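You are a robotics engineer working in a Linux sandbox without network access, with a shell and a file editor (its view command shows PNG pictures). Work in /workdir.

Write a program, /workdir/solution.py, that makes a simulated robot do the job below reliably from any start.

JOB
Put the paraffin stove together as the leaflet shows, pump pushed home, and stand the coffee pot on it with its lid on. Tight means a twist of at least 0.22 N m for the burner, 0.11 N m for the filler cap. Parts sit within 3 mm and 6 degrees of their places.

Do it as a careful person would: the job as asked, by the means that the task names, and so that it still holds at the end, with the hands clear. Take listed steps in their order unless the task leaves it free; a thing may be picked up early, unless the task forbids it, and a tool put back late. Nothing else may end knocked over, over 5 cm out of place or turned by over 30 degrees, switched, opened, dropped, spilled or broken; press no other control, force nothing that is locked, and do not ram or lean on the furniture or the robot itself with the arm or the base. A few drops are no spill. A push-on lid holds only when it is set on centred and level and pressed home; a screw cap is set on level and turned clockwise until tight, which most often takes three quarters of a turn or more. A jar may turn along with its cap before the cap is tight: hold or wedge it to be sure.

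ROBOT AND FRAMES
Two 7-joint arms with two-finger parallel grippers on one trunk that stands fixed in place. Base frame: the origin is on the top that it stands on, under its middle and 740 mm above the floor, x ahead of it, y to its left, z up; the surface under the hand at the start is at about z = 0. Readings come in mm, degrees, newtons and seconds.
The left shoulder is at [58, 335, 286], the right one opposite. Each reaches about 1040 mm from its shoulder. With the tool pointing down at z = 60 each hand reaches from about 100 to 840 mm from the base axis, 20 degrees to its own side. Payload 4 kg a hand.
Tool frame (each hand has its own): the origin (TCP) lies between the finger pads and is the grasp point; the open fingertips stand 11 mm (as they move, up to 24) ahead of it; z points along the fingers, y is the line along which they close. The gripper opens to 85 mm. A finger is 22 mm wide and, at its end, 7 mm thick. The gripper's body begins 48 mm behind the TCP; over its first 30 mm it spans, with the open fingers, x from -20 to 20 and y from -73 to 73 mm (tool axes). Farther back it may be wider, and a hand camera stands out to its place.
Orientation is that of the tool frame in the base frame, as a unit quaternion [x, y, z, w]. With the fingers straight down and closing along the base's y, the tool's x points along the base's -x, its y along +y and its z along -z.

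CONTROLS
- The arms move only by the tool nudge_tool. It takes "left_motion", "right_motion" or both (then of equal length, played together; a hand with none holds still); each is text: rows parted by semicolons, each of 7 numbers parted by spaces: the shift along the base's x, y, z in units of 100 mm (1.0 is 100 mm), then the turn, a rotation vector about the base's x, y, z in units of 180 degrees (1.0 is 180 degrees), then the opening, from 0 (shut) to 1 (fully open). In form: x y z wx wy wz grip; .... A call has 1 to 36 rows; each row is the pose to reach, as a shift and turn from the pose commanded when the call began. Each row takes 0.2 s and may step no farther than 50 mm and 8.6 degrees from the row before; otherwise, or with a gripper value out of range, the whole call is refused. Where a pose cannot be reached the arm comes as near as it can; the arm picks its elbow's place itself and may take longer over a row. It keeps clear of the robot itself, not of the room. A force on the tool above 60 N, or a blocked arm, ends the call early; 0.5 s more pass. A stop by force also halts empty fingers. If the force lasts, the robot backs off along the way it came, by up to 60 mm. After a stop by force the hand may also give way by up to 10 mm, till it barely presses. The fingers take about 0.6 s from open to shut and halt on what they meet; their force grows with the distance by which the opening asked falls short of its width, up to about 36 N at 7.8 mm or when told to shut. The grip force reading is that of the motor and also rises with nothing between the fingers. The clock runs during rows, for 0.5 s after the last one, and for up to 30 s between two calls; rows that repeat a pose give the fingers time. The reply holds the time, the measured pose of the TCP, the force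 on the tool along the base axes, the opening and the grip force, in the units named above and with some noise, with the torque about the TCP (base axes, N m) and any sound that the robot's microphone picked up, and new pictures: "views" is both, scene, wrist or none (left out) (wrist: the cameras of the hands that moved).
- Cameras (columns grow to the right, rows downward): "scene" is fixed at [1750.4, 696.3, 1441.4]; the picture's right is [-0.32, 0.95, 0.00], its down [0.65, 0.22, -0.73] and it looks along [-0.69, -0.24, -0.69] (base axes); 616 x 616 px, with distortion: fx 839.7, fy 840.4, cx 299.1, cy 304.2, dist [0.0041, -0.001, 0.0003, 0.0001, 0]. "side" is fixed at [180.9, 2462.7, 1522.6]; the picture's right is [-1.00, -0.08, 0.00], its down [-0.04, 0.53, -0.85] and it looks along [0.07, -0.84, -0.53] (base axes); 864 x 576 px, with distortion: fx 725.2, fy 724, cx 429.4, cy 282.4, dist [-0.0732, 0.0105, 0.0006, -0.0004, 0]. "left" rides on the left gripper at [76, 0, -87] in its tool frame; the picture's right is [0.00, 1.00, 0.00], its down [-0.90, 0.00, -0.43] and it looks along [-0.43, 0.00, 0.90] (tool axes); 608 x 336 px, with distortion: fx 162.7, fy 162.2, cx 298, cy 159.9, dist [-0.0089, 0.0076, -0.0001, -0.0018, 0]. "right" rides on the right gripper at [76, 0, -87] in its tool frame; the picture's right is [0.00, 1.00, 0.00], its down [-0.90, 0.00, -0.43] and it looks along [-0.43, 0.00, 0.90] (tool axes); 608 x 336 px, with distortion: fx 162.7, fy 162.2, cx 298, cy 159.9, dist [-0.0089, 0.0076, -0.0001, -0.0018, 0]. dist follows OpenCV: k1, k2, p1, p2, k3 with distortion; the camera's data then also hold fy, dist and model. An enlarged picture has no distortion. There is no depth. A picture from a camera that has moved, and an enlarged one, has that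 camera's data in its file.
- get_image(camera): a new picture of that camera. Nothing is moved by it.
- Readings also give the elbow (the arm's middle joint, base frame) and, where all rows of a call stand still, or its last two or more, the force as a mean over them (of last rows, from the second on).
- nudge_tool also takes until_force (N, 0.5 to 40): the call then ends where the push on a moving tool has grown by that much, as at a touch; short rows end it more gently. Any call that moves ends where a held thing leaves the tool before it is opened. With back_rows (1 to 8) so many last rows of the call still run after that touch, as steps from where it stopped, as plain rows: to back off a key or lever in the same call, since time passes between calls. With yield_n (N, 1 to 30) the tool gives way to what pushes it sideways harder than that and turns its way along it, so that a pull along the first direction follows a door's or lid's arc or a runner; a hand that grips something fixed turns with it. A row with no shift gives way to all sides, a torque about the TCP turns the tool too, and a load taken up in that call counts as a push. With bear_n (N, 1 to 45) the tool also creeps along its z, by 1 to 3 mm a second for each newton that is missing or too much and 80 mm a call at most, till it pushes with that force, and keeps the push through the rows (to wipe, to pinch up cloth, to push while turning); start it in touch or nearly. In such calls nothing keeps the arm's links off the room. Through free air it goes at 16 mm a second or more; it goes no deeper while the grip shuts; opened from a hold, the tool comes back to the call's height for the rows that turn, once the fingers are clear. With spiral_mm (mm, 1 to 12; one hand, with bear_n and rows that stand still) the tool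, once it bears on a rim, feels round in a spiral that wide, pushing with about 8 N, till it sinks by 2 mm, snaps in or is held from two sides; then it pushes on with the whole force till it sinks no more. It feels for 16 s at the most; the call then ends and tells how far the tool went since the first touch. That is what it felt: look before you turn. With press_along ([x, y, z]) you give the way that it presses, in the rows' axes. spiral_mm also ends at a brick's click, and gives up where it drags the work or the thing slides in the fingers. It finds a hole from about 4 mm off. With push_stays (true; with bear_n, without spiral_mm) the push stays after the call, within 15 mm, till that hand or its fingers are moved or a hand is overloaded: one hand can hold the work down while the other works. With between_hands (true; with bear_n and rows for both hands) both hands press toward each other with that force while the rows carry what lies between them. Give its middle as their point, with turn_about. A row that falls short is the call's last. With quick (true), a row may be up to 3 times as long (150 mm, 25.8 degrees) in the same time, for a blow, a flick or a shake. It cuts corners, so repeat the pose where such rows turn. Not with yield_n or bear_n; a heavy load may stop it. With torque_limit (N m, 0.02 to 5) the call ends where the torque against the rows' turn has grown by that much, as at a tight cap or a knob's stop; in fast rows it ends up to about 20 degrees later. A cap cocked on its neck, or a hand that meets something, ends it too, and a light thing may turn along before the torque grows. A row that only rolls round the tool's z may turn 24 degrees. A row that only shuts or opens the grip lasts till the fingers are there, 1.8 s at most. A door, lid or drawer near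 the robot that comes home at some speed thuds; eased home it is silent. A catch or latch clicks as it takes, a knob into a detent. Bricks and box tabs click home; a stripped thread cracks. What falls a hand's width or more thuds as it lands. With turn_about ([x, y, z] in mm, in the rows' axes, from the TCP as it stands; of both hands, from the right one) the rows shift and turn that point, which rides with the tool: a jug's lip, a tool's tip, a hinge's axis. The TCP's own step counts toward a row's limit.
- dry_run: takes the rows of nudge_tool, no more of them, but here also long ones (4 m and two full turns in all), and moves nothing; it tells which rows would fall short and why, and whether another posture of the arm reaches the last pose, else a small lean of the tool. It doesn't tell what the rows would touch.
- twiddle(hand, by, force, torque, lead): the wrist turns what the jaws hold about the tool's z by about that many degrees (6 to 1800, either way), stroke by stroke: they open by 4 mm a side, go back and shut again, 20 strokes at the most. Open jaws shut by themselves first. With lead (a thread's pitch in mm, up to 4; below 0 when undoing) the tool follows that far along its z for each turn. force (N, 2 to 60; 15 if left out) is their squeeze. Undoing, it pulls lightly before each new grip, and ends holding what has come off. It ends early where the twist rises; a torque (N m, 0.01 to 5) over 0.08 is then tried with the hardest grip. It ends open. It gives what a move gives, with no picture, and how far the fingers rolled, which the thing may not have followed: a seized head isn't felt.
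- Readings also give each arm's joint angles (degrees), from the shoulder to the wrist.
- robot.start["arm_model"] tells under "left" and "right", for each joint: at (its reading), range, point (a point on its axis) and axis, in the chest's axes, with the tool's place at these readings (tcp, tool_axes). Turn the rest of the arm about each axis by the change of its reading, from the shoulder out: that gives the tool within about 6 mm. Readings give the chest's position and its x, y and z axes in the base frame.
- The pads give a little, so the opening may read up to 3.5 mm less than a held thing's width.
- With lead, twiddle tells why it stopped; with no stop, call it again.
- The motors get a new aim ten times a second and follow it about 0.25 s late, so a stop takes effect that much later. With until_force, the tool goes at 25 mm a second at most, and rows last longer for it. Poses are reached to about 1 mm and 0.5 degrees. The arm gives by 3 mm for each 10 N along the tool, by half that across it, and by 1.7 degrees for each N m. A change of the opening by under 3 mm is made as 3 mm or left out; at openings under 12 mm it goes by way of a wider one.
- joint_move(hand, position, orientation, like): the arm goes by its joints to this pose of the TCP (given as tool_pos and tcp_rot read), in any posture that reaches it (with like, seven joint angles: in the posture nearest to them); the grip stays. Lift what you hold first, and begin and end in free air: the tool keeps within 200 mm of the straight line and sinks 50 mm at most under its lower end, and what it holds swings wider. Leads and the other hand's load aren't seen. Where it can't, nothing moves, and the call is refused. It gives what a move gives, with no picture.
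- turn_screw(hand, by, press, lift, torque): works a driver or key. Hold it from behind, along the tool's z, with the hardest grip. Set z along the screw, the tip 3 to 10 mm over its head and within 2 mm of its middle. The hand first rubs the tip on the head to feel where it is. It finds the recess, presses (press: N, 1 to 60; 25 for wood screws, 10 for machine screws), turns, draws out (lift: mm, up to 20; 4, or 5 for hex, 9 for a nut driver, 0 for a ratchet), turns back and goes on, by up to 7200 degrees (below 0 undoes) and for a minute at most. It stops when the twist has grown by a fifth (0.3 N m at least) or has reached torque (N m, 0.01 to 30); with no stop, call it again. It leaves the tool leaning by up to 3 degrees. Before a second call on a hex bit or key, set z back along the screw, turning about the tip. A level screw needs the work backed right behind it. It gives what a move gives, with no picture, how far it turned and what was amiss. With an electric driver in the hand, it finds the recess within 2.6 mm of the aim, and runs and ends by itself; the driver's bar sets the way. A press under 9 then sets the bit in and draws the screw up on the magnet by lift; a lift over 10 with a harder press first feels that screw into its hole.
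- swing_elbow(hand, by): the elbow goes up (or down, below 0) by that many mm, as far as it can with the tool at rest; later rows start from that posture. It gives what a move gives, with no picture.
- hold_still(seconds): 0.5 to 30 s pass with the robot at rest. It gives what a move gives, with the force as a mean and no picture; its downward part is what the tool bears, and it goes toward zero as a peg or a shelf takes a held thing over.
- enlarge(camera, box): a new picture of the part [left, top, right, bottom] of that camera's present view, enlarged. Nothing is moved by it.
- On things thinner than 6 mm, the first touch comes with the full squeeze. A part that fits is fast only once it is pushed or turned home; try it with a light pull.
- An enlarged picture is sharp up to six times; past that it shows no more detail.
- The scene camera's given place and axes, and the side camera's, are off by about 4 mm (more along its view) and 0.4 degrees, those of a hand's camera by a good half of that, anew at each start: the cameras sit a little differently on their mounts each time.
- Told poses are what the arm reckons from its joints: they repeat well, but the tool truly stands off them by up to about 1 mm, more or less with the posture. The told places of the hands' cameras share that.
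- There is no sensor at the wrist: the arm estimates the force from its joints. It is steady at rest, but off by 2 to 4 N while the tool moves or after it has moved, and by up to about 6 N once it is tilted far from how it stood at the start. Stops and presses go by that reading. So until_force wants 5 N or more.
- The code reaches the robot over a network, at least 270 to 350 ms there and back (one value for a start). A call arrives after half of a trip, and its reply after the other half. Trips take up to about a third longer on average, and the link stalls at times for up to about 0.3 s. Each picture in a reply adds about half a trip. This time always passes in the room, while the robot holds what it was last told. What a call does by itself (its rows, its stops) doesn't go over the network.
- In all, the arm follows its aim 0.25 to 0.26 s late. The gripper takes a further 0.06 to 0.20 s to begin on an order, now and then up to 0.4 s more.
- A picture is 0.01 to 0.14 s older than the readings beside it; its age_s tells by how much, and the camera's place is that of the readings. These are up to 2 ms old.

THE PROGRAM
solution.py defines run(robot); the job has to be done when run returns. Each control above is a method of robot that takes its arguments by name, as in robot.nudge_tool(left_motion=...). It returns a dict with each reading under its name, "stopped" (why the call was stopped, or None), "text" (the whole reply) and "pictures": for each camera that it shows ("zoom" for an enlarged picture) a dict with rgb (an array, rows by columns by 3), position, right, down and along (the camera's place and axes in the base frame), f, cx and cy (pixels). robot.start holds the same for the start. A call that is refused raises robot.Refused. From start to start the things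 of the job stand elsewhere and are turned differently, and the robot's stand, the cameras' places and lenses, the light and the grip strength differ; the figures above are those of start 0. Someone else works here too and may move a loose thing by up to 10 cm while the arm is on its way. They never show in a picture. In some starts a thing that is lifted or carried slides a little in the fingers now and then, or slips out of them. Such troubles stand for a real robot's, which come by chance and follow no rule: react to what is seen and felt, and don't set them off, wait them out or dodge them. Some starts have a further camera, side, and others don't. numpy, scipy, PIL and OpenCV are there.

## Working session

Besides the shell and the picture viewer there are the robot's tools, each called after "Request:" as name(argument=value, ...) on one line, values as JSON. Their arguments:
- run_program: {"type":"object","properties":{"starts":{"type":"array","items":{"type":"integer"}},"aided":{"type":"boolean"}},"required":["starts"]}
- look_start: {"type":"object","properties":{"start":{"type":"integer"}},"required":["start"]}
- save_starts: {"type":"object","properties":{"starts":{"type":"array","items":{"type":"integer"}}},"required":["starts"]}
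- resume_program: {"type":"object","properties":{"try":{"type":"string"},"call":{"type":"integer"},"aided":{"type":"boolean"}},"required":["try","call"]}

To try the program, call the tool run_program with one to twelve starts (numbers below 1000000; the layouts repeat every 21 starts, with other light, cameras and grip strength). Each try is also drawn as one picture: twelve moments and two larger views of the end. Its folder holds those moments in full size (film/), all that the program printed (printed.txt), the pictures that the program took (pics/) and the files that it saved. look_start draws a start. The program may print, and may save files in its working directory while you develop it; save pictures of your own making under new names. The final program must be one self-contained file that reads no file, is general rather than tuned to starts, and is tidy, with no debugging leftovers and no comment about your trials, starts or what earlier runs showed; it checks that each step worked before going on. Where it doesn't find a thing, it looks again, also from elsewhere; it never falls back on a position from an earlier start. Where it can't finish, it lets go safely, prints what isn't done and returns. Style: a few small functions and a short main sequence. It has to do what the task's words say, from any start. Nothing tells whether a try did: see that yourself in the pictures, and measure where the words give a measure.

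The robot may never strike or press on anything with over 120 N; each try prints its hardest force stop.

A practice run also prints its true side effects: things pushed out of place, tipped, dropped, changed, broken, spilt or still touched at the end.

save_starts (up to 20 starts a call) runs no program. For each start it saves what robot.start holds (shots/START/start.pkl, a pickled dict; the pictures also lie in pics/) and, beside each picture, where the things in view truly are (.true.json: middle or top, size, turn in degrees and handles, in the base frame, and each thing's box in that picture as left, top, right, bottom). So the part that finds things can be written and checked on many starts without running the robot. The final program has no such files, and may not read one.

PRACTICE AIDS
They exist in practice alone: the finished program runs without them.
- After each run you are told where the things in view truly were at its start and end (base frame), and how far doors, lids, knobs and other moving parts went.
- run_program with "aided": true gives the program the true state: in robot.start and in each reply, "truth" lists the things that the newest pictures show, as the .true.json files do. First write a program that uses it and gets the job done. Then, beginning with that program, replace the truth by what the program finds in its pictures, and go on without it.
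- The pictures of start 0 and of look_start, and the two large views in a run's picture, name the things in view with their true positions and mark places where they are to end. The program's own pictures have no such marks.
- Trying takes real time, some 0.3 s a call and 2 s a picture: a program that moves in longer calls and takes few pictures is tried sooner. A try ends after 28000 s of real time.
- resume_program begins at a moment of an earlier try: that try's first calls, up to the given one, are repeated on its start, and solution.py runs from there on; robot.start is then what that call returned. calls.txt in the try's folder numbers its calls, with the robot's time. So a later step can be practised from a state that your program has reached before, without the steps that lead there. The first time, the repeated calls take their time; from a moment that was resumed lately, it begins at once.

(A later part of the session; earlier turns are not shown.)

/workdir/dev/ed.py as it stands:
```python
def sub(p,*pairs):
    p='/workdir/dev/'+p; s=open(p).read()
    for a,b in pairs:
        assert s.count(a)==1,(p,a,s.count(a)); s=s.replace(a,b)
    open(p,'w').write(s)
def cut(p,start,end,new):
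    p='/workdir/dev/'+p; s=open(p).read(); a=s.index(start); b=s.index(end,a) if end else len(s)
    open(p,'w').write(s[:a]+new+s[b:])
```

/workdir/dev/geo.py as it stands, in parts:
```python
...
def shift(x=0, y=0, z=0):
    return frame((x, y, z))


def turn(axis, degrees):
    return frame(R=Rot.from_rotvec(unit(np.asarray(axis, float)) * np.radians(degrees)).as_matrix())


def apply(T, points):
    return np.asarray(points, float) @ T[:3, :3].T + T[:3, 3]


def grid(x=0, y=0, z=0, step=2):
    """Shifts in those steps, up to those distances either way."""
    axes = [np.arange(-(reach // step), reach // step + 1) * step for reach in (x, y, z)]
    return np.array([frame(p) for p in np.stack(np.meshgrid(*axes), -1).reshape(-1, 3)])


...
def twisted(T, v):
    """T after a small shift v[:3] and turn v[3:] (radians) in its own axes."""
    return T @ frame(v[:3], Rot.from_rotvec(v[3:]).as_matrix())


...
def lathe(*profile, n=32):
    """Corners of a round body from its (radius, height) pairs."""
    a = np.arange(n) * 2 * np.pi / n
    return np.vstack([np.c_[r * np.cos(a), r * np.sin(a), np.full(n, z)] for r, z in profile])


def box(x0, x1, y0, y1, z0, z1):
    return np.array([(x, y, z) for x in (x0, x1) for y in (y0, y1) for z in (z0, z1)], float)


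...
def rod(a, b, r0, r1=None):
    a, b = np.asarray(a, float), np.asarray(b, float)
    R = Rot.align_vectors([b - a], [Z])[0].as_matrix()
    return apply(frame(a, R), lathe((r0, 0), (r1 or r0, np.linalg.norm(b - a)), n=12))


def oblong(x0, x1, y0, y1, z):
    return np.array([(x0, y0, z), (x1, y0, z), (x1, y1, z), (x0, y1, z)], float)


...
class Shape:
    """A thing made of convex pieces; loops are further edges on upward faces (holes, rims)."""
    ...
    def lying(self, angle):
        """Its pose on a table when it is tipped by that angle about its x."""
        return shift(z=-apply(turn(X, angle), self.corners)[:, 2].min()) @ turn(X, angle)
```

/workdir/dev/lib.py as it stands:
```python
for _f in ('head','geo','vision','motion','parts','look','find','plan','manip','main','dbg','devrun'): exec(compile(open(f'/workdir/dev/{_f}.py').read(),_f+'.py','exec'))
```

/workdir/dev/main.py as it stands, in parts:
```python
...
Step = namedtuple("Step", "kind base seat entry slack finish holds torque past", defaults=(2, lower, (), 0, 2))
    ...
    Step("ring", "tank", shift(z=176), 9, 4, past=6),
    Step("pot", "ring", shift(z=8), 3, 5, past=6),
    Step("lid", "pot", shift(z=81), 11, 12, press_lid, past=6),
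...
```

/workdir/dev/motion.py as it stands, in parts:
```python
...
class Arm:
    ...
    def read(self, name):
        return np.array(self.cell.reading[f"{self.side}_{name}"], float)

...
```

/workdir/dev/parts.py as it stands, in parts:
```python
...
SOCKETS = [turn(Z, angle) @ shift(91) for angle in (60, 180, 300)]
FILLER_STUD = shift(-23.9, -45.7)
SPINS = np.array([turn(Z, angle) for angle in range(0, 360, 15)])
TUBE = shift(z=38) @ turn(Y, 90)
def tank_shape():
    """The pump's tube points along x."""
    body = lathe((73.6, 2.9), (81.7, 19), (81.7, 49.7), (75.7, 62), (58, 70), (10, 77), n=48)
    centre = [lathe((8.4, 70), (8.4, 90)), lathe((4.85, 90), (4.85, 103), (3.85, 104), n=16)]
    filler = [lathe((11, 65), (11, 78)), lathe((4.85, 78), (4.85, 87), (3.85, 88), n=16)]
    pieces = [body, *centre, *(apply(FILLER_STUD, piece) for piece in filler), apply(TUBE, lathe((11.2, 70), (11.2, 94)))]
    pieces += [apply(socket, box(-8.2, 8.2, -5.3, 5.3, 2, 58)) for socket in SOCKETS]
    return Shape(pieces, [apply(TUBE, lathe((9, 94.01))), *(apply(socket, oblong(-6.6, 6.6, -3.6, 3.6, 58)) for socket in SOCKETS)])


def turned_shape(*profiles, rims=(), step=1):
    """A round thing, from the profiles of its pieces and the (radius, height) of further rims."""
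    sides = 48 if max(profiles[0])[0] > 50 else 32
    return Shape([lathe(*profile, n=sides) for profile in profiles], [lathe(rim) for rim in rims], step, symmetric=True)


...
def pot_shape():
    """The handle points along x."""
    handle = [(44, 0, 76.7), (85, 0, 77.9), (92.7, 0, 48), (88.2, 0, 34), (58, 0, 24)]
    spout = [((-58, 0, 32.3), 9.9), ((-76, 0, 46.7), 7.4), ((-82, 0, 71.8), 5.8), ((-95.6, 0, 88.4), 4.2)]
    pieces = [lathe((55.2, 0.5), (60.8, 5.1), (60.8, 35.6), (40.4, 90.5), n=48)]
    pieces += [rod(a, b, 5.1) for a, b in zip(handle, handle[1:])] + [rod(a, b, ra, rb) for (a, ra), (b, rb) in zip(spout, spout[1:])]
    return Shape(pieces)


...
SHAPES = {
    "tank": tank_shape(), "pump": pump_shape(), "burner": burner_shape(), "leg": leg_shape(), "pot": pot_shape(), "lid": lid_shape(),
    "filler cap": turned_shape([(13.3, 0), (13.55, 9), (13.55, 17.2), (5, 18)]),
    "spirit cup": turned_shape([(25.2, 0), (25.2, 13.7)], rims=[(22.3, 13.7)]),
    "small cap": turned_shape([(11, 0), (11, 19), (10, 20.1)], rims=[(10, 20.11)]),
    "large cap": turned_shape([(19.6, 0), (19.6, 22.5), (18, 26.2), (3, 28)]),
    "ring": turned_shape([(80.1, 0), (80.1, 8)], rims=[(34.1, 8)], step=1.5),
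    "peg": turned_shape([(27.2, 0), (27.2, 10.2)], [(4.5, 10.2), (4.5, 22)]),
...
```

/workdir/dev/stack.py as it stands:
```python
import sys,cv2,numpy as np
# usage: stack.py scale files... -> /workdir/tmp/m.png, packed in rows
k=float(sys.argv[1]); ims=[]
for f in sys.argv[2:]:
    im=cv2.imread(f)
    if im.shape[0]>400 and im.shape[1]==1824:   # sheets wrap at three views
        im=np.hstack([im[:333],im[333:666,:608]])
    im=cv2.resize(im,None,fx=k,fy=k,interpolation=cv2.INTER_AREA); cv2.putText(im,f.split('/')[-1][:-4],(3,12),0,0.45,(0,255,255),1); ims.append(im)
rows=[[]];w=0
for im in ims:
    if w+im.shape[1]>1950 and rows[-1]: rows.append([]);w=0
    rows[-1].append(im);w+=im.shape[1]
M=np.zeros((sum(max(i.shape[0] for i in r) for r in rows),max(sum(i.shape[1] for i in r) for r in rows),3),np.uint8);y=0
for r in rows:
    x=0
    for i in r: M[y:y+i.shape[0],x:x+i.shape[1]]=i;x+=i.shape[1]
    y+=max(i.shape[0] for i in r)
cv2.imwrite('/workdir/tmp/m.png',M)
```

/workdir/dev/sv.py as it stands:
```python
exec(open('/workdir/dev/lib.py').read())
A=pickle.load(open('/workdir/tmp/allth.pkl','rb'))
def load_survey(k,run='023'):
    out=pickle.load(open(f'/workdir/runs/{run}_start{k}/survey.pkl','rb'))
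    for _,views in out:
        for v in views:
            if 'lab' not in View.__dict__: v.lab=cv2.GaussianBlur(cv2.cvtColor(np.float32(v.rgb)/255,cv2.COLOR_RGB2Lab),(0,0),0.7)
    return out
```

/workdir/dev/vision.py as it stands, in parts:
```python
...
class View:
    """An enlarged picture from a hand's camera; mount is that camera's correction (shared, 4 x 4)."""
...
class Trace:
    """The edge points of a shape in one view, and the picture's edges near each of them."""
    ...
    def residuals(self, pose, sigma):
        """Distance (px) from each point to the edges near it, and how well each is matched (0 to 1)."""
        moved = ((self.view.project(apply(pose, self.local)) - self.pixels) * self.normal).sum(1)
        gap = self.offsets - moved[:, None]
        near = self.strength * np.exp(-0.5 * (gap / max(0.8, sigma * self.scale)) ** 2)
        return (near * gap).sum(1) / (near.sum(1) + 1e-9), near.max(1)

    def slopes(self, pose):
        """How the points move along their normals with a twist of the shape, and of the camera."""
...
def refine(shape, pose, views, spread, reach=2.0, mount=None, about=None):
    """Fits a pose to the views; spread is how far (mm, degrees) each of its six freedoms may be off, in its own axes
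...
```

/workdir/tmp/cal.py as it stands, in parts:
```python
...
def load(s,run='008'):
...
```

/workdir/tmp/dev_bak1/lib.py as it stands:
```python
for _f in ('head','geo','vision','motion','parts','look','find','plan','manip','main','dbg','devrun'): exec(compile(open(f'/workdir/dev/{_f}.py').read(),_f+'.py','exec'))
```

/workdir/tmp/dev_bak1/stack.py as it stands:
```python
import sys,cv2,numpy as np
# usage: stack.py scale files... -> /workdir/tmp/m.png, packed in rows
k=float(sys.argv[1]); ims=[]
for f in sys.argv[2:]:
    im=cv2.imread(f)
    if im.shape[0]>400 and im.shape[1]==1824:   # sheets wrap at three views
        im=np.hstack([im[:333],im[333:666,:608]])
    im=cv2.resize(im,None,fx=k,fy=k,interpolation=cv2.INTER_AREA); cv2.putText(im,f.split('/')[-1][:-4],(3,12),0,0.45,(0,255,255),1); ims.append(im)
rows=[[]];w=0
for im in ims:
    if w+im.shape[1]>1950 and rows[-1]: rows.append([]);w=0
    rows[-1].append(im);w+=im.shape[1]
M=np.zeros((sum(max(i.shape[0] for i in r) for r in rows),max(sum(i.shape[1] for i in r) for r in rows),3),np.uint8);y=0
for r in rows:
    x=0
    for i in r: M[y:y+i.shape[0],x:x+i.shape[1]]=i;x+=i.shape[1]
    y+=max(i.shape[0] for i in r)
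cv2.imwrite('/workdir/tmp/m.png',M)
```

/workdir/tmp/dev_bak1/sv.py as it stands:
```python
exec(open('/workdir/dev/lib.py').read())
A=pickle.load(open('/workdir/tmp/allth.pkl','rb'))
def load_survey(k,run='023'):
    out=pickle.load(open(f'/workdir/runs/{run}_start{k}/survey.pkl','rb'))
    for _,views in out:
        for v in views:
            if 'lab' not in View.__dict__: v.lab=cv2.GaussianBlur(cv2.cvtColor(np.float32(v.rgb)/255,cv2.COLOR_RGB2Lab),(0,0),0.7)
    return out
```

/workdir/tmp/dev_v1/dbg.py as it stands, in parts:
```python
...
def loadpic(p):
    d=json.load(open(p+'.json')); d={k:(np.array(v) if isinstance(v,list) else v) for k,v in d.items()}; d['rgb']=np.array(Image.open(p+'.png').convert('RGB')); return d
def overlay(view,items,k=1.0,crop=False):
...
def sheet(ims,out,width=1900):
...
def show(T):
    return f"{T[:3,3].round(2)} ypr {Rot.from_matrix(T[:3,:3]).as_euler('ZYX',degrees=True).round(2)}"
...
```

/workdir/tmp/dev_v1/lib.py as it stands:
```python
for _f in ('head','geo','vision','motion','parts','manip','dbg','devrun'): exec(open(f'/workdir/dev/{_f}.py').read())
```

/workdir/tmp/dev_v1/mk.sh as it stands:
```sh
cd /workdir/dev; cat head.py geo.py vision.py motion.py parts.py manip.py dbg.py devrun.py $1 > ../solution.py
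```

View /workdir/tmp/m.png

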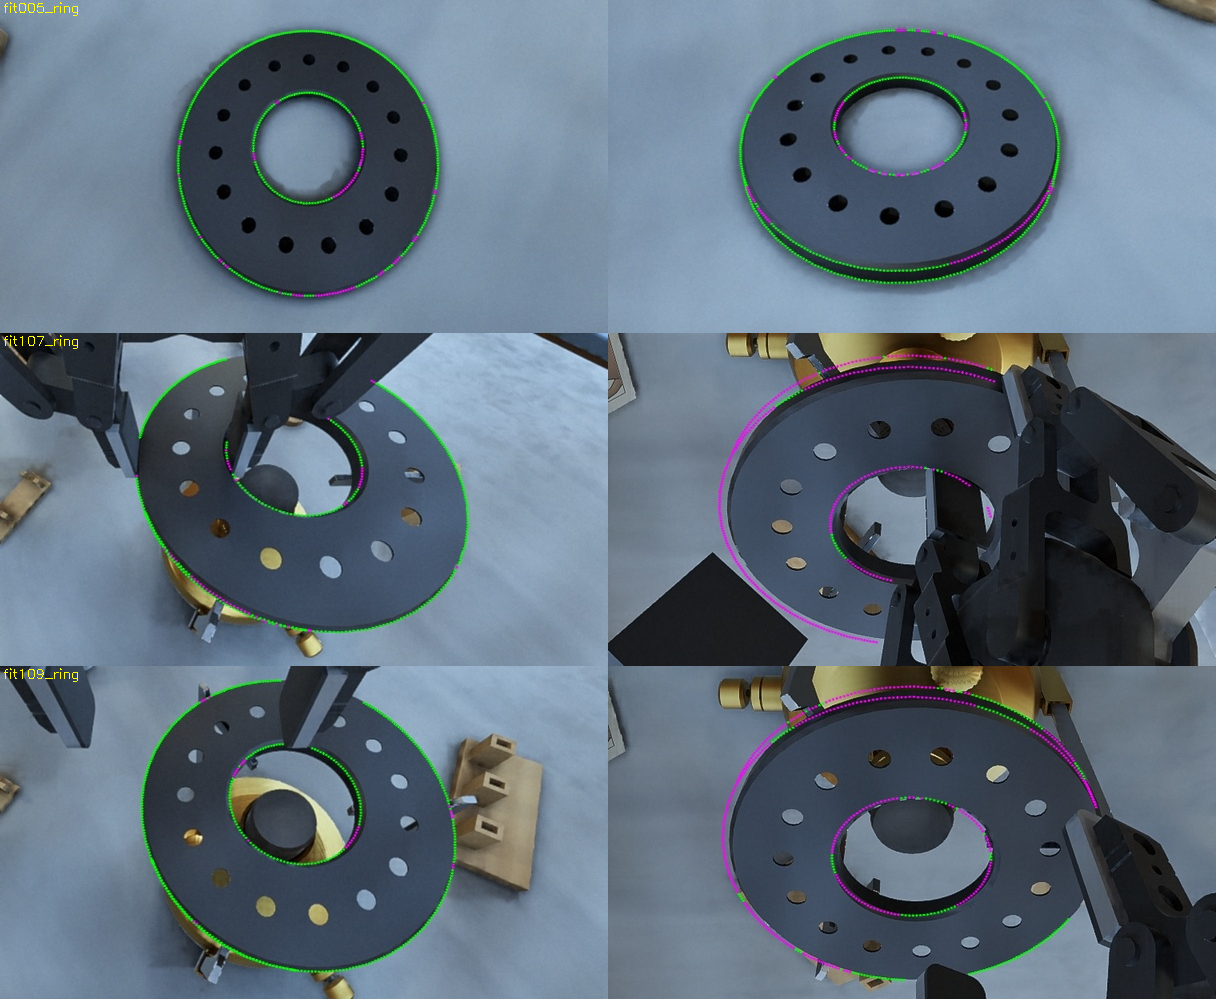

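```bash
cd /workdir; cat > dev/rv.py <<'E'
# loads the fits of a run with their pictures: F = load_fits('024_start49'); F[n] = (kind, pose, views)
exec(open('/workdir/dev/sv.py').read())
def load_fits(run, want=None):
    d=f'/workdir/runs/{run}/'; index={}
    for j in glob.glob(d+'pics/*zoom*.json'):
        c=json.load(open(j)); index[tuple(np.round(np.r_[c['position'],c['along'][:2],c['f'],c['cx'],c['cy']],1))]=j[:-5]
    keys=np.array(list(index)); names=list(index.values()); F={}
    with open(d+'fits.pkl','rb') as f:
        while True:
            try: e=pickle.load(f)
            except EOFError: break
            if want and not want(e): continue
            views=[]
            for v in e['views']:
                k=np.r_[v['told'][:3,3],v['told'][:2,2],v['f'],v['centre']]; dist=np.abs(keys-k).max(1); c=np.flatnonzero(dist<dist.min()+1e-6)
                w=View(loadpic(names[c[0]]),v['mount'].copy()); w.blockers=[(Shape(p,step=50),T) for p,T in v['blockers']]; w.name=names[c[0]]; views.append(w)
            F[e['n']]=(e['kind'],e['pose'],views)
    return F
E
ls runs/024_start49/pics | head -5; ls runs/024_start49/pics | wc -l; cat > tmp/v1.py <<'E'
exec(open('/workdir/dev/rv.py').read())
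ims=[]
for run in ('024_start49','024_start43'):
    F=load_fits(run,lambda e:e['n']<=2)
    for n in (1,):
        kind,pose,views=F[n]; m=views[0].mount
        for v in views: v.mount=m
        pose=pose.copy(); pose[2,3]=0
        for r in (5,2): pose,sc=refine(SHAPES['tank'],pose,views,(3,3,0,0,0,2),r,m)
        print(run,show(pose),show(m),sc)
        ims+=[overlay(v,[(SHAPES['tank'],pose)],1.8,True) for v in views[:3]]
sheet(ims,'tmp/m.png')
E
python3 tmp/v1.py
```

```text
000_left.json
000_left.png
000_right.json
000_right.png
000_scene.json
700
024_start49 [379.52  35.33  -0.  ] ypr [-1.81 -0.    0.  ] [1.63 2.   1.03] ypr [ 0.69 -0.79 -0.19] 0.6214365030191812
024_start43 [232.11 148.78  -0.  ] ypr [178.37   0.    -0.  ] [2.48 1.61 5.34] ypr [ 0.08 -0.13  0.08] 0.5771520862081384
```

View /workdir/tmp/m.png

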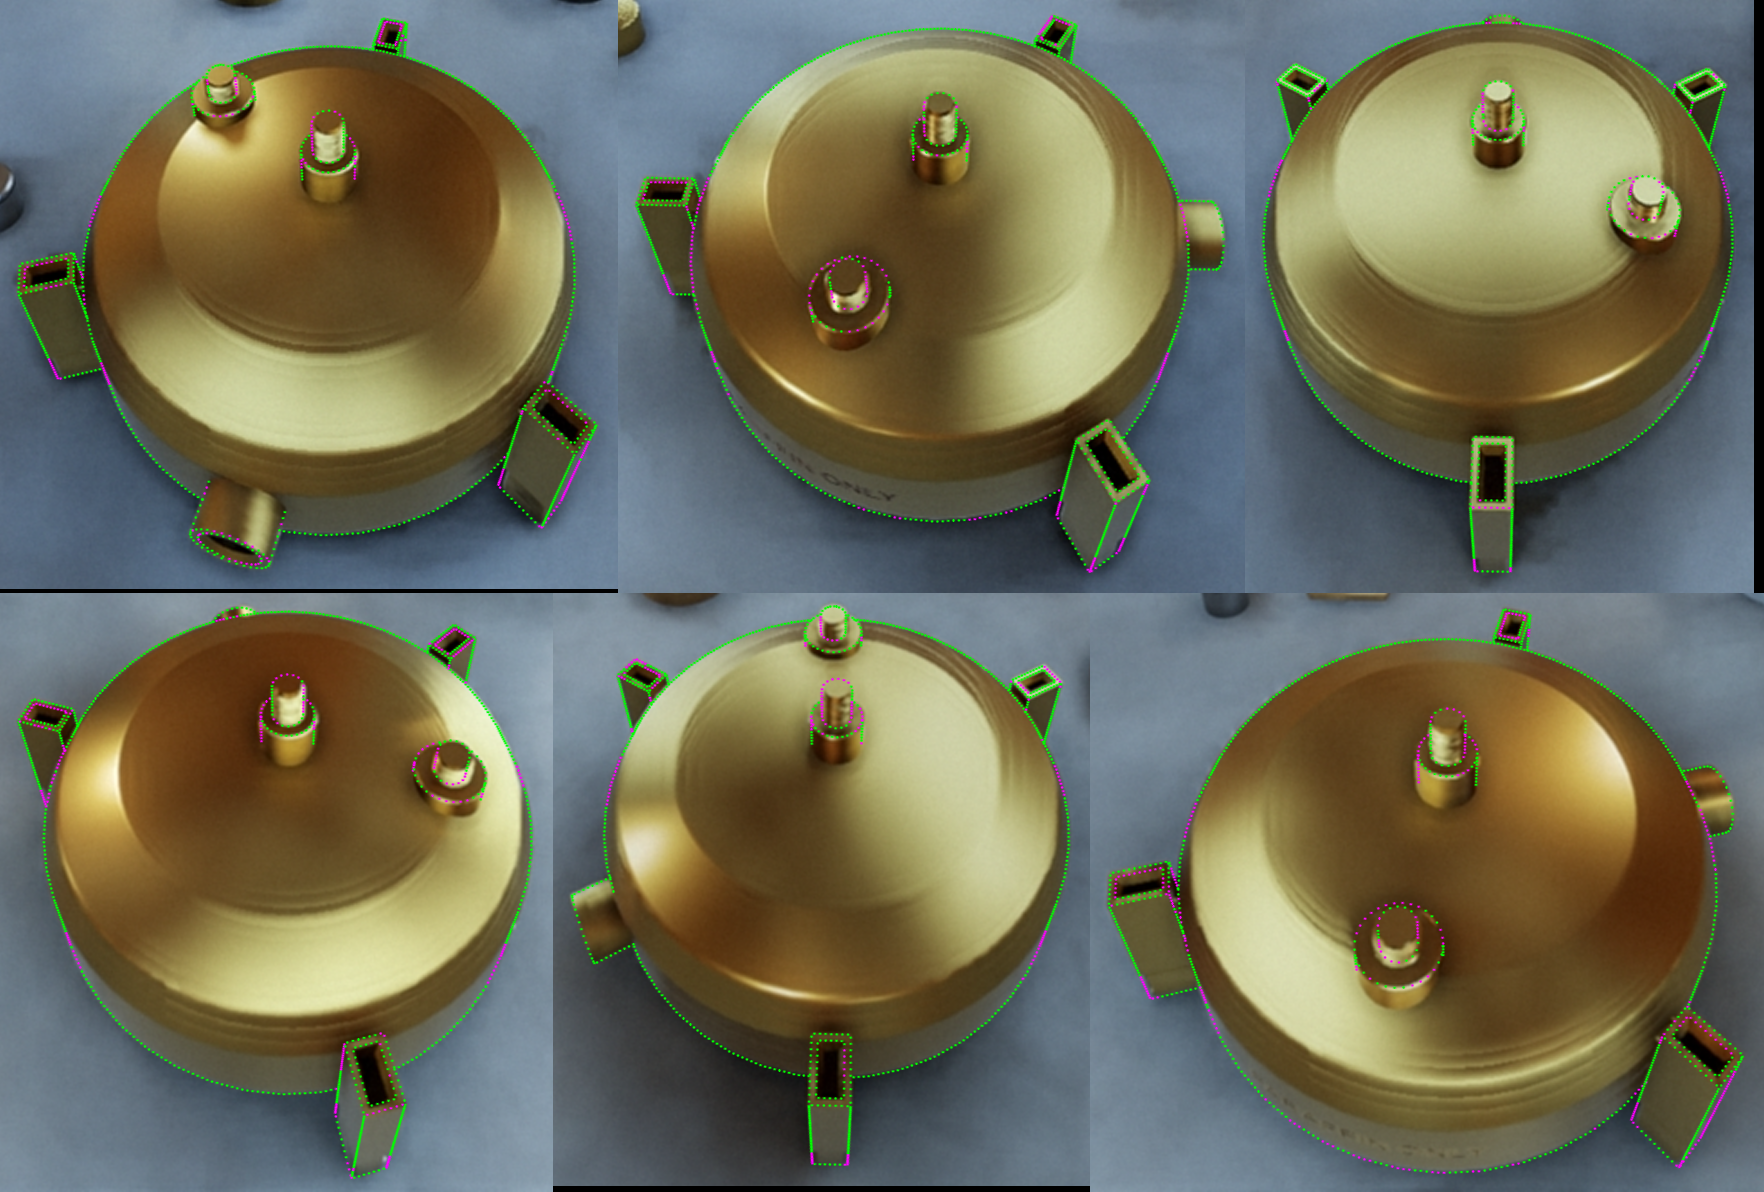

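```bash
cd /workdir; cat > dev/bundle.py <<'E'
exec(open('/workdir/dev/rv.py').read())
def bundle(obs, makers, pars, free, poses, spreads, mounts, sigmas=(1.2,0.8,0.6,0.45,0.35,0.3,0.3), sd=2.0):
    """obs: (kind, pose id, mount id, view)"""
    idx={}; n=0; prior=[]
    for k in free:
        for p in free[k]: idx[k,p]=n; n+=1; prior.append(sd)
    rad=np.r_[1,1,1,[np.pi/180]*3]
    for p in poses: idx['p',p]=n; n+=6; prior+=list(np.array(spreads[p])*rad+1e-6)
    for m in mounts: idx['m',m]=n; n+=6; prior+=list(np.array([2.3,2.3,2.3,.25,.25,.25])*rad)
    prior=np.array(prior); total=np.zeros(n)
    for m in mounts: total[idx['m',m]:idx['m',m]+6]=np.r_[mounts[m][:3,3],Rot.from_matrix(mounts[m][:3,:3]).as_rotvec()]
    for sig in sigmas:
        S={}; D={}; tree={}
        for k in {o[0] for o in obs}:
            S[k]=makers[k](**pars[k]) if k in makers else SHAPES[k]; tree[k]=cKDTree(S[k].points); D[k]=[]
            for p in free.get(k,()):
                s2=makers[k](**{**pars[k],p:pars[k][p]+0.02}); d,i=cKDTree(s2.points).query(S[k].points); dd=(s2.points[i]-S[k].points)/0.02; dd[d>0.08]=0; D[k].append(dd)
        H=np.diag(1/prior**2); b=-total/prior**2; sc={}
        for k,p,m,v in obs:
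            v.mount=mounts[m]; t=Trace(S[k],poses[p],v,max(2.5,2.5*sig))
            if not len(t.local): continue
            gap,mt=t.residuals(poses[p],sig); Jp,Jc=t.slopes(poses[p]); ii=tree[k].query(t.local)[1]
            J=np.c_[Jp,Jc,np.array([(Jp[:,:3]*d[ii]).sum(1) for d in D[k]]).reshape(-1,len(ii)).T]
            c=np.r_[np.arange(6)+idx['p',p],np.arange(6)+idx['m',m],[idx[k,q] for q in free.get(k,())]].astype(int)
            w=t.weight*mt/(mt+.2)/(3*t.scale*max(sig,.3))**2
            H[np.ix_(c,c)]+=J.T@(J*w[:,None]); b[c]+=J.T@(w*gap)
            sc.setdefault(k,[]).append((t.weight@t.residuals(poses[p],0.4)[1],t.weight.sum()))
        st=np.linalg.solve(H,b); total+=st
        for k in free:
            for p in free[k]: pars[k][p]+=st[idx[k,p]]
        for p in poses: poses[p]=twisted(poses[p],st[idx['p',p]:idx['p',p]+6])
        for m in mounts: mounts[m][:]=twisted(mounts[m],st[idx['m',m]:idx['m',m]+6])
        print(sig,{k:round(float(np.sum(v,0)[0]/np.sum(v,0)[1]),2) for k,v in sorted(sc.items())},flush=True)
    e=np.sqrt(np.diag(np.linalg.inv(H)))
    for k in free: print(k,' '.join(f'{p}={pars[k][p]:.1f}({e[idx[k,p]]:.1f})' for p in free[k]))
    for m in mounts: print(m,show(mounts[m]),e[idx['m',m]:idx['m',m]+3].round(2))
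def m_tank(r0=73.6,z0=2.9,r1=81.7,z1=19,z2=49.7,r3=75.7,z3=62,rr=8.4,rz=90,sr=4.85,sz=104,fx=-23.9,fy=-45.7,fr=11,fz=78,gz=88,tr=11.2,te=94,tz=38,ti=9,R=91,a=8.2,b=5.3,k0=2,k1=58,ia=6.6,ib=3.6):
    so=[turn(Z,g)@shift(R) for g in (60,180,300)]; tube=shift(z=tz)@turn(Y,90)
    body=lathe((r0,z0),(r1,z1),(r1,z2),(r3,z3),(58,70),(10,77),n=48)
    centre=[lathe((rr,70),(rr,rz)),lathe((sr,rz),(sr,sz-1),(sr-1,sz),n=16)]; filler=[lathe((fr,65),(fr,fz)),lathe((sr,fz),(sr,gz-1),(sr-1,gz),n=16)]
    pieces=[body,*centre,*(apply(shift(fx,fy),p) for p in filler),apply(tube,lathe((tr,70),(tr,te)))]+[apply(s,box(-a,a,-b,b,k0,k1)) for s in so]
    return Shape(pieces,[apply(tube,lathe((ti,te+.01))),*(apply(s,oblong(-ia,ia,-ib,ib,k1)) for s in so)])
def m_ring(r=80.1,h=10,ri=34.1): return turned_shape([(r,0),(r,h)],rims=[(ri,h)],step=1.5)
def m_pot(r0=55.2,z0=.5,r1=60.8,z1=5.1,z2=35.6,r3=40.4,z3=90.5,h0=76.7,x1=85,h1=77.9,x2=92.7,h2=48,x3=88.2,h3=34,h4=24,hr=5.1,s0=32.3,sx1=-76,s1=46.7,sx2=-82,s2=71.8,sx3=-95.6,s3=88.4,q0=9.9,q1=7.4,q2=5.8,q3=4.2):
    handle=[(44,0,h0),(x1,0,h1),(x2,0,h2),(x3,0,h3),(58,0,h4)]; spout=[((-58,0,s0),q0),((sx1,0,s1),q1),((sx2,0,s2),q2),((sx3,0,s3),q3)]
    return Shape([lathe((r0,z0),(r1,z1),(r1,z2),(r3,z3),n=48)]+[rod(a,b,hr) for a,b in zip(handle,handle[1:])]+[rod(a,b,ra,rb) for (a,ra),(b,rb) in zip(spout,spout[1:])])
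import inspect as _i
def defaults(f): return {k:float(v.default) for k,v in _i.signature(f).parameters.items()}
def survey_obs(runs,kinds):
    obs=[]; poses={}; spreads={}; mounts={}
    for run in runs:
        F=load_fits(run,lambda e:e['n']<=14); cal={}
        for n in (1,2): cal[n]=F[n][2][0].mount.copy(); mounts[run,n]=cal[n].copy()
        for n,(kind,pose,views) in F.items():
            kind='tank' if kind=='cal' else kind
            if kind not in kinds or ((run,kind) in poses and norm(poses[run,kind][:2,3]-pose[:2,3])>10): continue
            pose=pose.copy(); pose[2,3]=0; poses[run,kind]=pose; spreads[run,kind]=(3,3,0,0,0,2)
            for v in views: obs.append((kind,(run,kind),(run,min(cal,key=lambda c:np.abs(cal[c]-v.mount).max())),v))
    return obs,poses,spreads,mounts
E
cat > tmp/v2.py <<'E'
exec(open('/workdir/dev/bundle.py').read())
obs,poses,spreads,mounts=survey_obs(['024_start43','024_start49','024_start53'],('tank','ring','pot','lid','peg','spirit cup','large cap'))
makers=dict(tank=m_tank,ring=m_ring,pot=m_pot); pars={k:defaults(f) for k,f in makers.items()}
bundle(obs,makers,pars,{},poses,spreads,mounts,(2,1.5,1,.6))
bundle(obs,makers,pars,{k:list(pars[k]) for k in makers},poses,spreads,mounts)
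for p in poses: print(p,show(poses[p]))
sheet([overlay(v,[(makers[k](**pars[k]),poses[p])],1.6,True) for k,p,m,v in obs if k=='pot'],'tmp/m.png')
for kind in ('tank','pot','ring'): print([t['size'] for t in A[7].values() if t['name'] in('stove tank','copper coffee pot')]); break
E
python3 tmp/v2.py
```

```text
2 {'large cap': 0.34, 'lid': 0.41, 'peg': 0.44, 'pot': 0.35, 'ring': 0.22, 'spirit cup': 0.38, 'tank': 0.36}
1.5 {'large cap': 0.55, 'lid': 0.67, 'peg': 0.59, 'pot': 0.47, 'ring': 0.34, 'spirit cup': 0.63, 'tank': 0.55}
1 {'large cap': 0.65, 'lid': 0.74, 'peg': 0.6, 'pot': 0.51, 'ring': 0.43, 'spirit cup': 0.69, 'tank': 0.59}
0.6 {'large cap': 0.67, 'lid': 0.75, 'peg': 0.61, 'pot': 0.52, 'ring': 0.46, 'spirit cup': 0.68, 'tank': 0.59}
('024_start43', 1) [1.45 0.92 4.65] ypr [-0.01  0.12 -0.1 ] [0.32 0.27 0.11]
('024_start43', 2) [-0.44 -2.71 -2.24] ypr [-0.08 -0.02  0.01] [0.25 0.2  0.1 ]
('024_start49', 1) [-0.59  2.09  0.74] ypr [ 0.15 -0.18 -0.2 ] [0.26 0.22 0.1 ]
('024_start49', 2) [-1.46 -1.72 -2.16] ypr [-0.07  0.16 -0.16] [0.29 0.24 0.11]
('024_start53', 1) [ 1.05 -0.59 -1.54] ypr [-0.09 -0.01  0.09] [0.35 0.29 0.12]
('024_start53', 2) [-0.48 -0.89  1.87] ypr [ 0.1   0.08 -0.01] [0.22 0.18 0.1 ]
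1.2 {'large cap': 0.68, 'lid': 0.75, 'peg': 0.62, 'pot': 0.52, 'ring': 0.47, 'spirit cup': 0.68, 'tank': 0.59}
0.8 {'large cap': 0.68, 'lid': 0.74, 'peg': 0.62, 'pot': 0.52, 'ring': 0.58, 'spirit cup': 0.69, 'tank': 0.6}
0.6 {'large cap': 0.67, 'lid': 0.74, 'peg': 0.63, 'pot': 0.54, 'ring': 0.7, 'spirit cup': 0.69, 'tank': 0.61}
0.45 {'large cap': 0.68, 'lid': 0.74, 'peg': 0.63, 'pot': 0.57, 'ring': 0.71, 'spirit cup': 0.69, 'tank': 0.62}
0.35 {'large cap': 0.68, 'lid': 0.74, 'peg': 0.64, 'pot': 0.57, 'ring': 0.71, 'spirit cup': 0.69, 'tank': 0.62}
0.3 {'large cap': 0.68, 'lid': 0.75, 'peg': 0.63, 'pot': 0.58, 'ring': 0.71, 'spirit cup': 0.69, 'tank': 0.62}
0.3 {'large cap': 0.68, 'lid': 0.75, 'peg': 0.63, 'pot': 0.58, 'ring': 0.71, 'spirit cup': 0.69, 'tank': 0.62}
tank r0=75.3(0.7) z0=5.4(1.3) r1=82.3(0.0) z1=21.1(0.1) z2=46.5(0.1) r3=76.4(0.1) z3=60.8(0.1) rr=8.7(0.0) rz=90.6(0.1) sr=5.0(0.0) sz=103.5(0.1) fx=-24.0(0.0) fy=-46.0(0.0) fr=11.0(0.0) fz=77.3(0.1) gz=88.0(0.1) tr=11.1(0.0) te=94.4(0.0) tz=37.8(0.1) ti=10.0(0.2) R=91.2(0.0) a=8.3(0.0) b=5.3(0.0) k0=2.3(0.1) k1=57.8(0.0) ia=6.6(0.0) ib=3.5(0.0)
ring r=80.4(0.0) h=7.6(0.1) ri=34.1(0.0)
pot r0=55.2(2.0) z0=0.5(2.0) r1=60.6(0.0) z1=3.5(0.1) z2=37.0(0.2) r3=40.4(0.0) z3=90.0(0.1) h0=76.1(0.2) x1=86.3(0.1) h1=78.6(0.1) x2=93.6(0.1) h2=45.7(0.3) x3=87.9(0.2) h3=33.5(0.2) h4=23.7(0.3) hr=5.0(0.0) s0=30.0(0.4) sx1=-77.2(0.2) s1=47.7(0.3) sx2=-83.0(0.1) s2=73.0(0.2) sx3=-95.5(0.1) s3=88.4(0.2) q0=9.3(0.1) q1=7.4(0.1) q2=5.4(0.1) q3=4.3(0.1)
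('024_start43', 1) [1.51 1.98 5.04] ypr [-0.01  0.1   0.17] [0.17 0.15 0.1 ]
('024_start43', 2) [-0.23 -2.19 -2.33] ypr [-0.1  -0.05  0.13] [0.13 0.11 0.11]
('024_start49', 1) [-0.46  2.53  0.77] ypr [ 0.25 -0.24 -0.07] [0.14 0.12 0.11]
('024_start49', 2) [-1.28 -1.11 -2.29] ypr [ 0.02  0.09 -0.02] [0.16 0.14 0.11]
('024_start53', 1) [ 0.91  0.32 -1.37] ypr [-0.06  0.    0.31] [0.19 0.15 0.11]
('024_start53', 2) [-0.52 -0.46  1.69] ypr [0.12 0.08 0.08] [0.12 0.11 0.1 ]
('024_start43', 'tank') [231.83 148.75   0.  ] ypr [178.59   0.    -0.  ]
('024_start43', 'pot') [ 328.59 -312.77    0.  ] ypr [16.29 -0.    0.  ]
('024_start43', 'ring') [202.24 507.72  -0.  ] ypr [-90.17   0.    -0.  ]
('024_start43', 'lid') [419.08 136.44  -0.  ] ypr [-89.89   0.    -0.  ]
('024_start43', 'peg') [244.32 345.29  -0.  ] ypr [-87.29   0.    -0.  ]
('024_start43', 'spirit cup') [ 354.29 -134.18   -0.  ] ypr [-101.29    0.     -0.  ]
('024_start43', 'large cap') [481.61  28.82   0.  ] ypr [-84.97   0.    -0.  ]
('024_start49', 'tank') [379.52  35.39  -0.  ] ypr [-1.11 -0.    0.  ]
('024_start49', 'pot') [ 451.88 -337.93   -0.  ] ypr [103.75   0.    -0.  ]
('024_start49', 'ring') [344.58 561.25  -0.  ] ypr [93.85  0.   -0.  ]
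('024_start49', 'lid') [ 488.91 -142.29   -0.  ] ypr [90.53 -0.   -0.  ]
('024_start49', 'peg') [245.68 245.66  -0.  ] ypr [100.43   0.    -0.  ]
('024_start49', 'spirit cup') [202.73 -57.97  -0.  ] ypr [81.51 -0.   -0.  ]
('024_start49', 'large cap') [159.08 116.75  -0.  ] ypr [92.17  0.   -0.  ]
('024_start53', 'tank') [314.72  -0.53   0.  ] ypr [-110.14    0.     -0.  ]
('024_start53', 'pot') [ 311.59 -485.93    0.  ] ypr [-151.93    0.     -0.  ]
('024_start53', 'ring') [462.74 439.99  -0.  ] ypr [-89.3   0.   -0. ]
('024_start53', 'lid') [ 477.04 -260.17    0.  ] ypr [-90.43   0.    -0.  ]
('024_start53', 'peg') [245.21 144.27   0.  ] ypr [-78.48   0.    -0.  ]
('024_start53', 'spirit cup') [ 467.48 -157.39   -0.  ] ypr [-87.42   0.    -0.  ]
('024_start53', 'large cap') [ 182.48 -205.27    0.  ] ypr [-96.9   0.   -0. ]
[[193.0, 177.0, 104.0], [199.0, 120.0, 92.0]]
```

View /workdir/tmp/m.png

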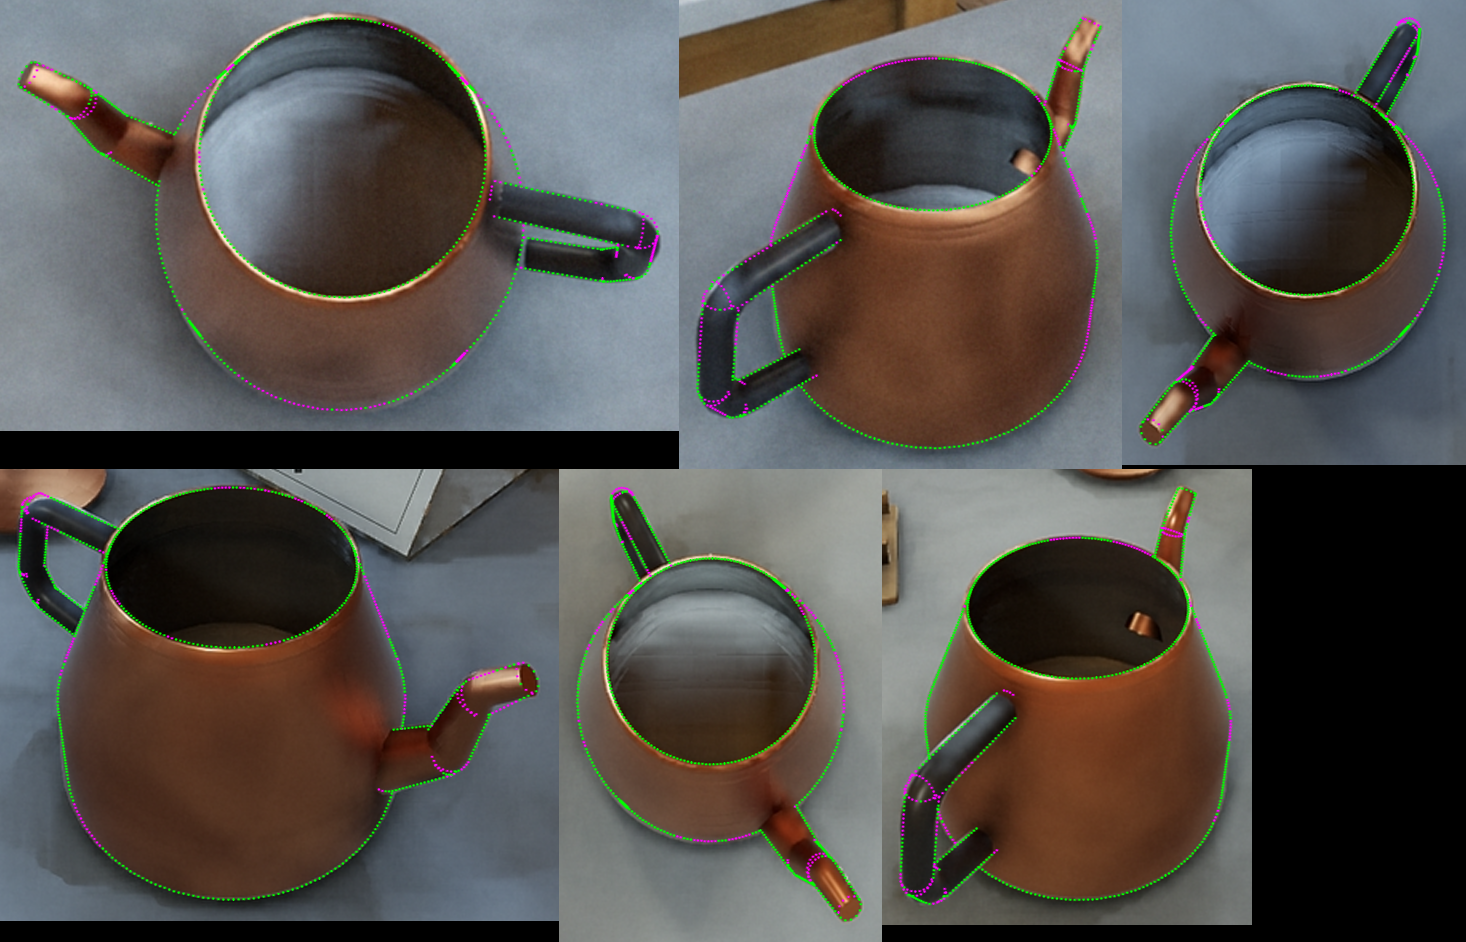

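```bash
cd /workdir; python3 - <<'E'
exec(open('/workdir/dev/ed.py').read())
cut('parts.py','    body = lathe((73.6','def turned_shape','''    body = lathe((75.3, 5.4), (82.3, 21.1), (82.3, 46.5), (76.4, 60.8), (58, 70), (10, 77), n=48)
    centre = [lathe((8.7, 70), (8.7, 90.3)), lathe((5, 90.3), (5, 102.5), (4, 103.5), n=16)]
    filler = [lathe((11, 65), (11, 77.5)), lathe((5, 77.5), (5, 87), (4, 88), n=16)]
    pieces = [body, *centre, *(apply(FILLER_STUD, piece) for piece in filler), apply(TUBE, lathe((11.1, 70), (11.1, 94.3)))]
    pieces += [apply(socket, box(-8.3, 8.3, -5.3, 5.3, 2.3, 57.9)) for socket in SOCKETS]
    return Shape(pieces, [apply(TUBE, lathe((9, 94.31))), *(apply(socket, oblong(-6.6, 6.6, -3.5, 3.5, 57.9)) for socket in SOCKETS)])


''')
sub('parts.py',('shift(-23.9, -45.7)','shift(-24, -46)'),('turned_shape([(80.1, 0), (80.1, 8)], rims=[(34.1, 8)]','turned_shape([(80.3, 0), (80.3, 7.8)], rims=[(34.1, 7.8)]'),
('[(44, 0, 76.7), (85, 0, 77.9), (92.7, 0, 48), (88.2, 0, 34), (58, 0, 24)]','[(44, 0, 76.1), (86.3, 0, 78.6), (93.6, 0, 45.7), (87.9, 0, 33.5), (58, 0, 23.7)]'),
('[((-58, 0, 32.3), 9.9), ((-76, 0, 46.7), 7.4), ((-82, 0, 71.8), 5.8), ((-95.6, 0, 88.4), 4.2)]','[((-58, 0, 30), 9.3), ((-77.2, 0, 47.7), 7.4), ((-83, 0, 73), 5.4), ((-95.5, 0, 88.4), 4.3)]'),
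('lathe((55.2, 0.5), (60.8, 5.1), (60.8, 35.6), (40.4, 90.5), n=48)','lathe((55.2, 0), (60.6, 3.5), (60.6, 37), (40.4, 90), n=48)'),('rod(a, b, 5.1)','rod(a, b, 5)'))
sub('geo.py',('shift(z=-apply(turn(X, angle), self.corners)[:, 2].min())','shift(z=max(0, -apply(turn(X, angle), self.corners)[:, 2].min()))'))
sub('main.py',('Step("pot", "ring", shift(z=8), 3, 5, past=6)','Step("pot", "ring", shift(z=10), 3, 3, past=6)'))
E
cat > tmp/v3.py <<'E'
exec(open('/workdir/dev/bundle.py').read())
runs=['024_start43','024_start49','024_start53']
obs,poses,spreads,mounts=survey_obs(runs,('tank','ring','pot','lid','peg','spirit cup','large cap'))
bundle(obs,{},{},{},poses,spreads,mounts,(2,1.5,1,.6,.4,.3))
for run in runs:
    F=load_fits(run,lambda e:e['n']<=2); d=f'/workdir/runs/{run}/'
    names=sorted(glob.glob(d+'pics/*zoom*.json')); first=names.index(F[1][2][0].name+'.json')
    far=[View(loadpic(j[:-5]),None) for j in names[:first]]; full=[i for i,v in enumerate(far) if v.f<200]
    for n in (1,2):
        tank=SHAPES['tank']; mine=[v for i,v in enumerate(far) if (i<full[3])==(n==1) and v.f>200]
        for name,views in (('near',F[n][2]),('near+far',F[n][2]+mine)):
            m=mounts[run,n].copy(); m[:3,3]+=[1,-1,1]; m[:3,:3]=np.eye(3); pose=poses[run,'tank']
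            for v in views: v.mount=m
            # prior centred on zero: start from identity with the best grid start
            fits=[]
            for st in grid(4,4,step=4):
                m[:]=st; pose=poses[run,'tank']
                for r in (5,2): pose,sc=refine(tank,pose,views,(3,3,0,0,0,2),r,m)
                fits.append((sc,m.copy()))
            sc,m=max(fits,key=lambda f:f[0]); e=inv(mounts[run,n])@m
            print(run,n,name,round(sc,2),show(e),'err at 110',(apply(e,[0,0,110])-[0,0,110]).round(1),'at 260',(apply(e,[0,0,260])-[0,0,260]).round(1))
E
python3 tmp/v3.py
```

```text
2 {'large cap': 0.34, 'lid': 0.41, 'peg': 0.44, 'pot': 0.41, 'ring': 0.32, 'spirit cup': 0.38, 'tank': 0.38}
1.5 {'large cap': 0.54, 'lid': 0.64, 'peg': 0.59, 'pot': 0.56, 'ring': 0.6, 'spirit cup': 0.63, 'tank': 0.58}
1 {'large cap': 0.64, 'lid': 0.72, 'peg': 0.61, 'pot': 0.58, 'ring': 0.66, 'spirit cup': 0.69, 'tank': 0.61}
0.6 {'large cap': 0.67, 'lid': 0.74, 'peg': 0.62, 'pot': 0.58, 'ring': 0.69, 'spirit cup': 0.68, 'tank': 0.61}
0.4 {'large cap': 0.68, 'lid': 0.75, 'peg': 0.62, 'pot': 0.59, 'ring': 0.71, 'spirit cup': 0.68, 'tank': 0.62}
0.3 {'large cap': 0.68, 'lid': 0.75, 'peg': 0.63, 'pot': 0.59, 'ring': 0.71, 'spirit cup': 0.68, 'tank': 0.62}
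('024_start43', 1) [1.51 2.02 5.17] ypr [0.01 0.09 0.18] [0.17 0.14 0.06]
('024_start43', 2) [-0.26 -2.17 -2.21] ypr [-0.08 -0.05  0.14] [0.13 0.1  0.05]
('024_start49', 1) [-0.42  2.66  0.97] ypr [ 0.24 -0.24 -0.04] [0.14 0.11 0.05]
('024_start49', 2) [-1.35 -1.01 -2.14] ypr [0.02 0.11 0.01] [0.16 0.12 0.06]
('024_start53', 1) [ 0.94  0.38 -1.17] ypr [-0.06 -0.    0.33] [0.19 0.15 0.06]
('024_start53', 2) [-0.47 -0.44  1.86] ypr [0.11 0.08 0.1 ] [0.12 0.09 0.05]
024_start43 1 near 0.61 [0.74 0.64 0.27] ypr [ 0.1  -0.18  0.12] err at 110 [0.4 0.4 0.3] at 260 [-0.1  0.1  0.3]
024_start43 1 near+far 0.54 [ 0.98  0.27 -0.02] ypr [-0.17 -0.15  0.04] err at 110 [ 0.7  0.2 -0. ] at 260 [ 0.3  0.1 -0. ]
024_start43 2 near 0.57 [1.02 0.92 0.39] ypr [ 0.33 -0.28  0.17] err at 110 [0.5 0.6 0.4] at 260 [-0.3  0.1  0.4]
024_start43 2 near+far 0.57 [-0.15 -0.57  0.1 ] ypr [-0.08  0.07 -0.12] err at 110 [-0.  -0.3  0.1] at 260 [ 0.2 -0.   0.1]
024_start49 1 near 0.65 [1.96 0.18 0.05] ypr [ 0.43 -0.52  0.04] err at 110 [1.  0.1 0. ] at 260 [-0.4 -0.   0. ]
024_start49 1 near+far 0.58 [-0.02 -0.86 -0.27] ypr [-0.03  0.01 -0.17] err at 110 [ 0.  -0.5 -0.3] at 260 [ 0.  -0.1 -0.3]
024_start49 2 near 0.66 [-0.13  0.29  0.1 ] ypr [-0.04  0.03  0.07] err at 110 [-0.1  0.2  0.1] at 260 [ 0.  -0.   0.1]
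024_start49 2 near+far 0.61 [ 0.09 -0.5  -0.17] ypr [-0.08 -0.   -0.1 ] err at 110 [ 0.1 -0.3 -0.2] at 260 [ 0.1 -0.  -0.2]
024_start53 1 near 0.66 [2.2  0.16 0.1 ] ypr [ 0.56 -0.6   0.04] err at 110 [1.1 0.1 0.1] at 260 [-0.5 -0.   0.1]
024_start53 1 near+far 0.59 [-0.07 -0.19  0.  ] ypr [-0.11  0.05 -0.03] err at 110 [ 0.  -0.1  0. ] at 260 [ 0.2 -0.   0. ]
024_start53 2 near 0.64 [0.8  0.68 0.26] ypr [ 0.03 -0.18  0.14] err at 110 [0.5 0.4 0.3] at 260 [-0.   0.   0.3]
024_start53 2 near+far 0.57 [0.18 0.06 0.08] ypr [-0.18  0.01  0.01] err at 110 [0.2 0.  0.1] at 260 [0.2 0.  0.1]
```

```bash
cd /workdir; python3 dev/stack.py 1.3 runs/024_start49/fit008_pump_rest.jpg runs/024_start43/fit008_pump_rest.jpg; python3 -c "
import pickle;A=pickle.load(open('tmp/allth.pkl','rb'));print(A[1]['pump rest'])"
```

```text
{'name': 'pump rest', 'centre': [220.0, -71.0, 11.0], 'size': [100.0, 40.0, 21.0], 'yaw': -107.0, 'tilt': 0, 'foot_top_z': [0.0, 21.0], 'box': [-40, -41, 56, 18]}
```

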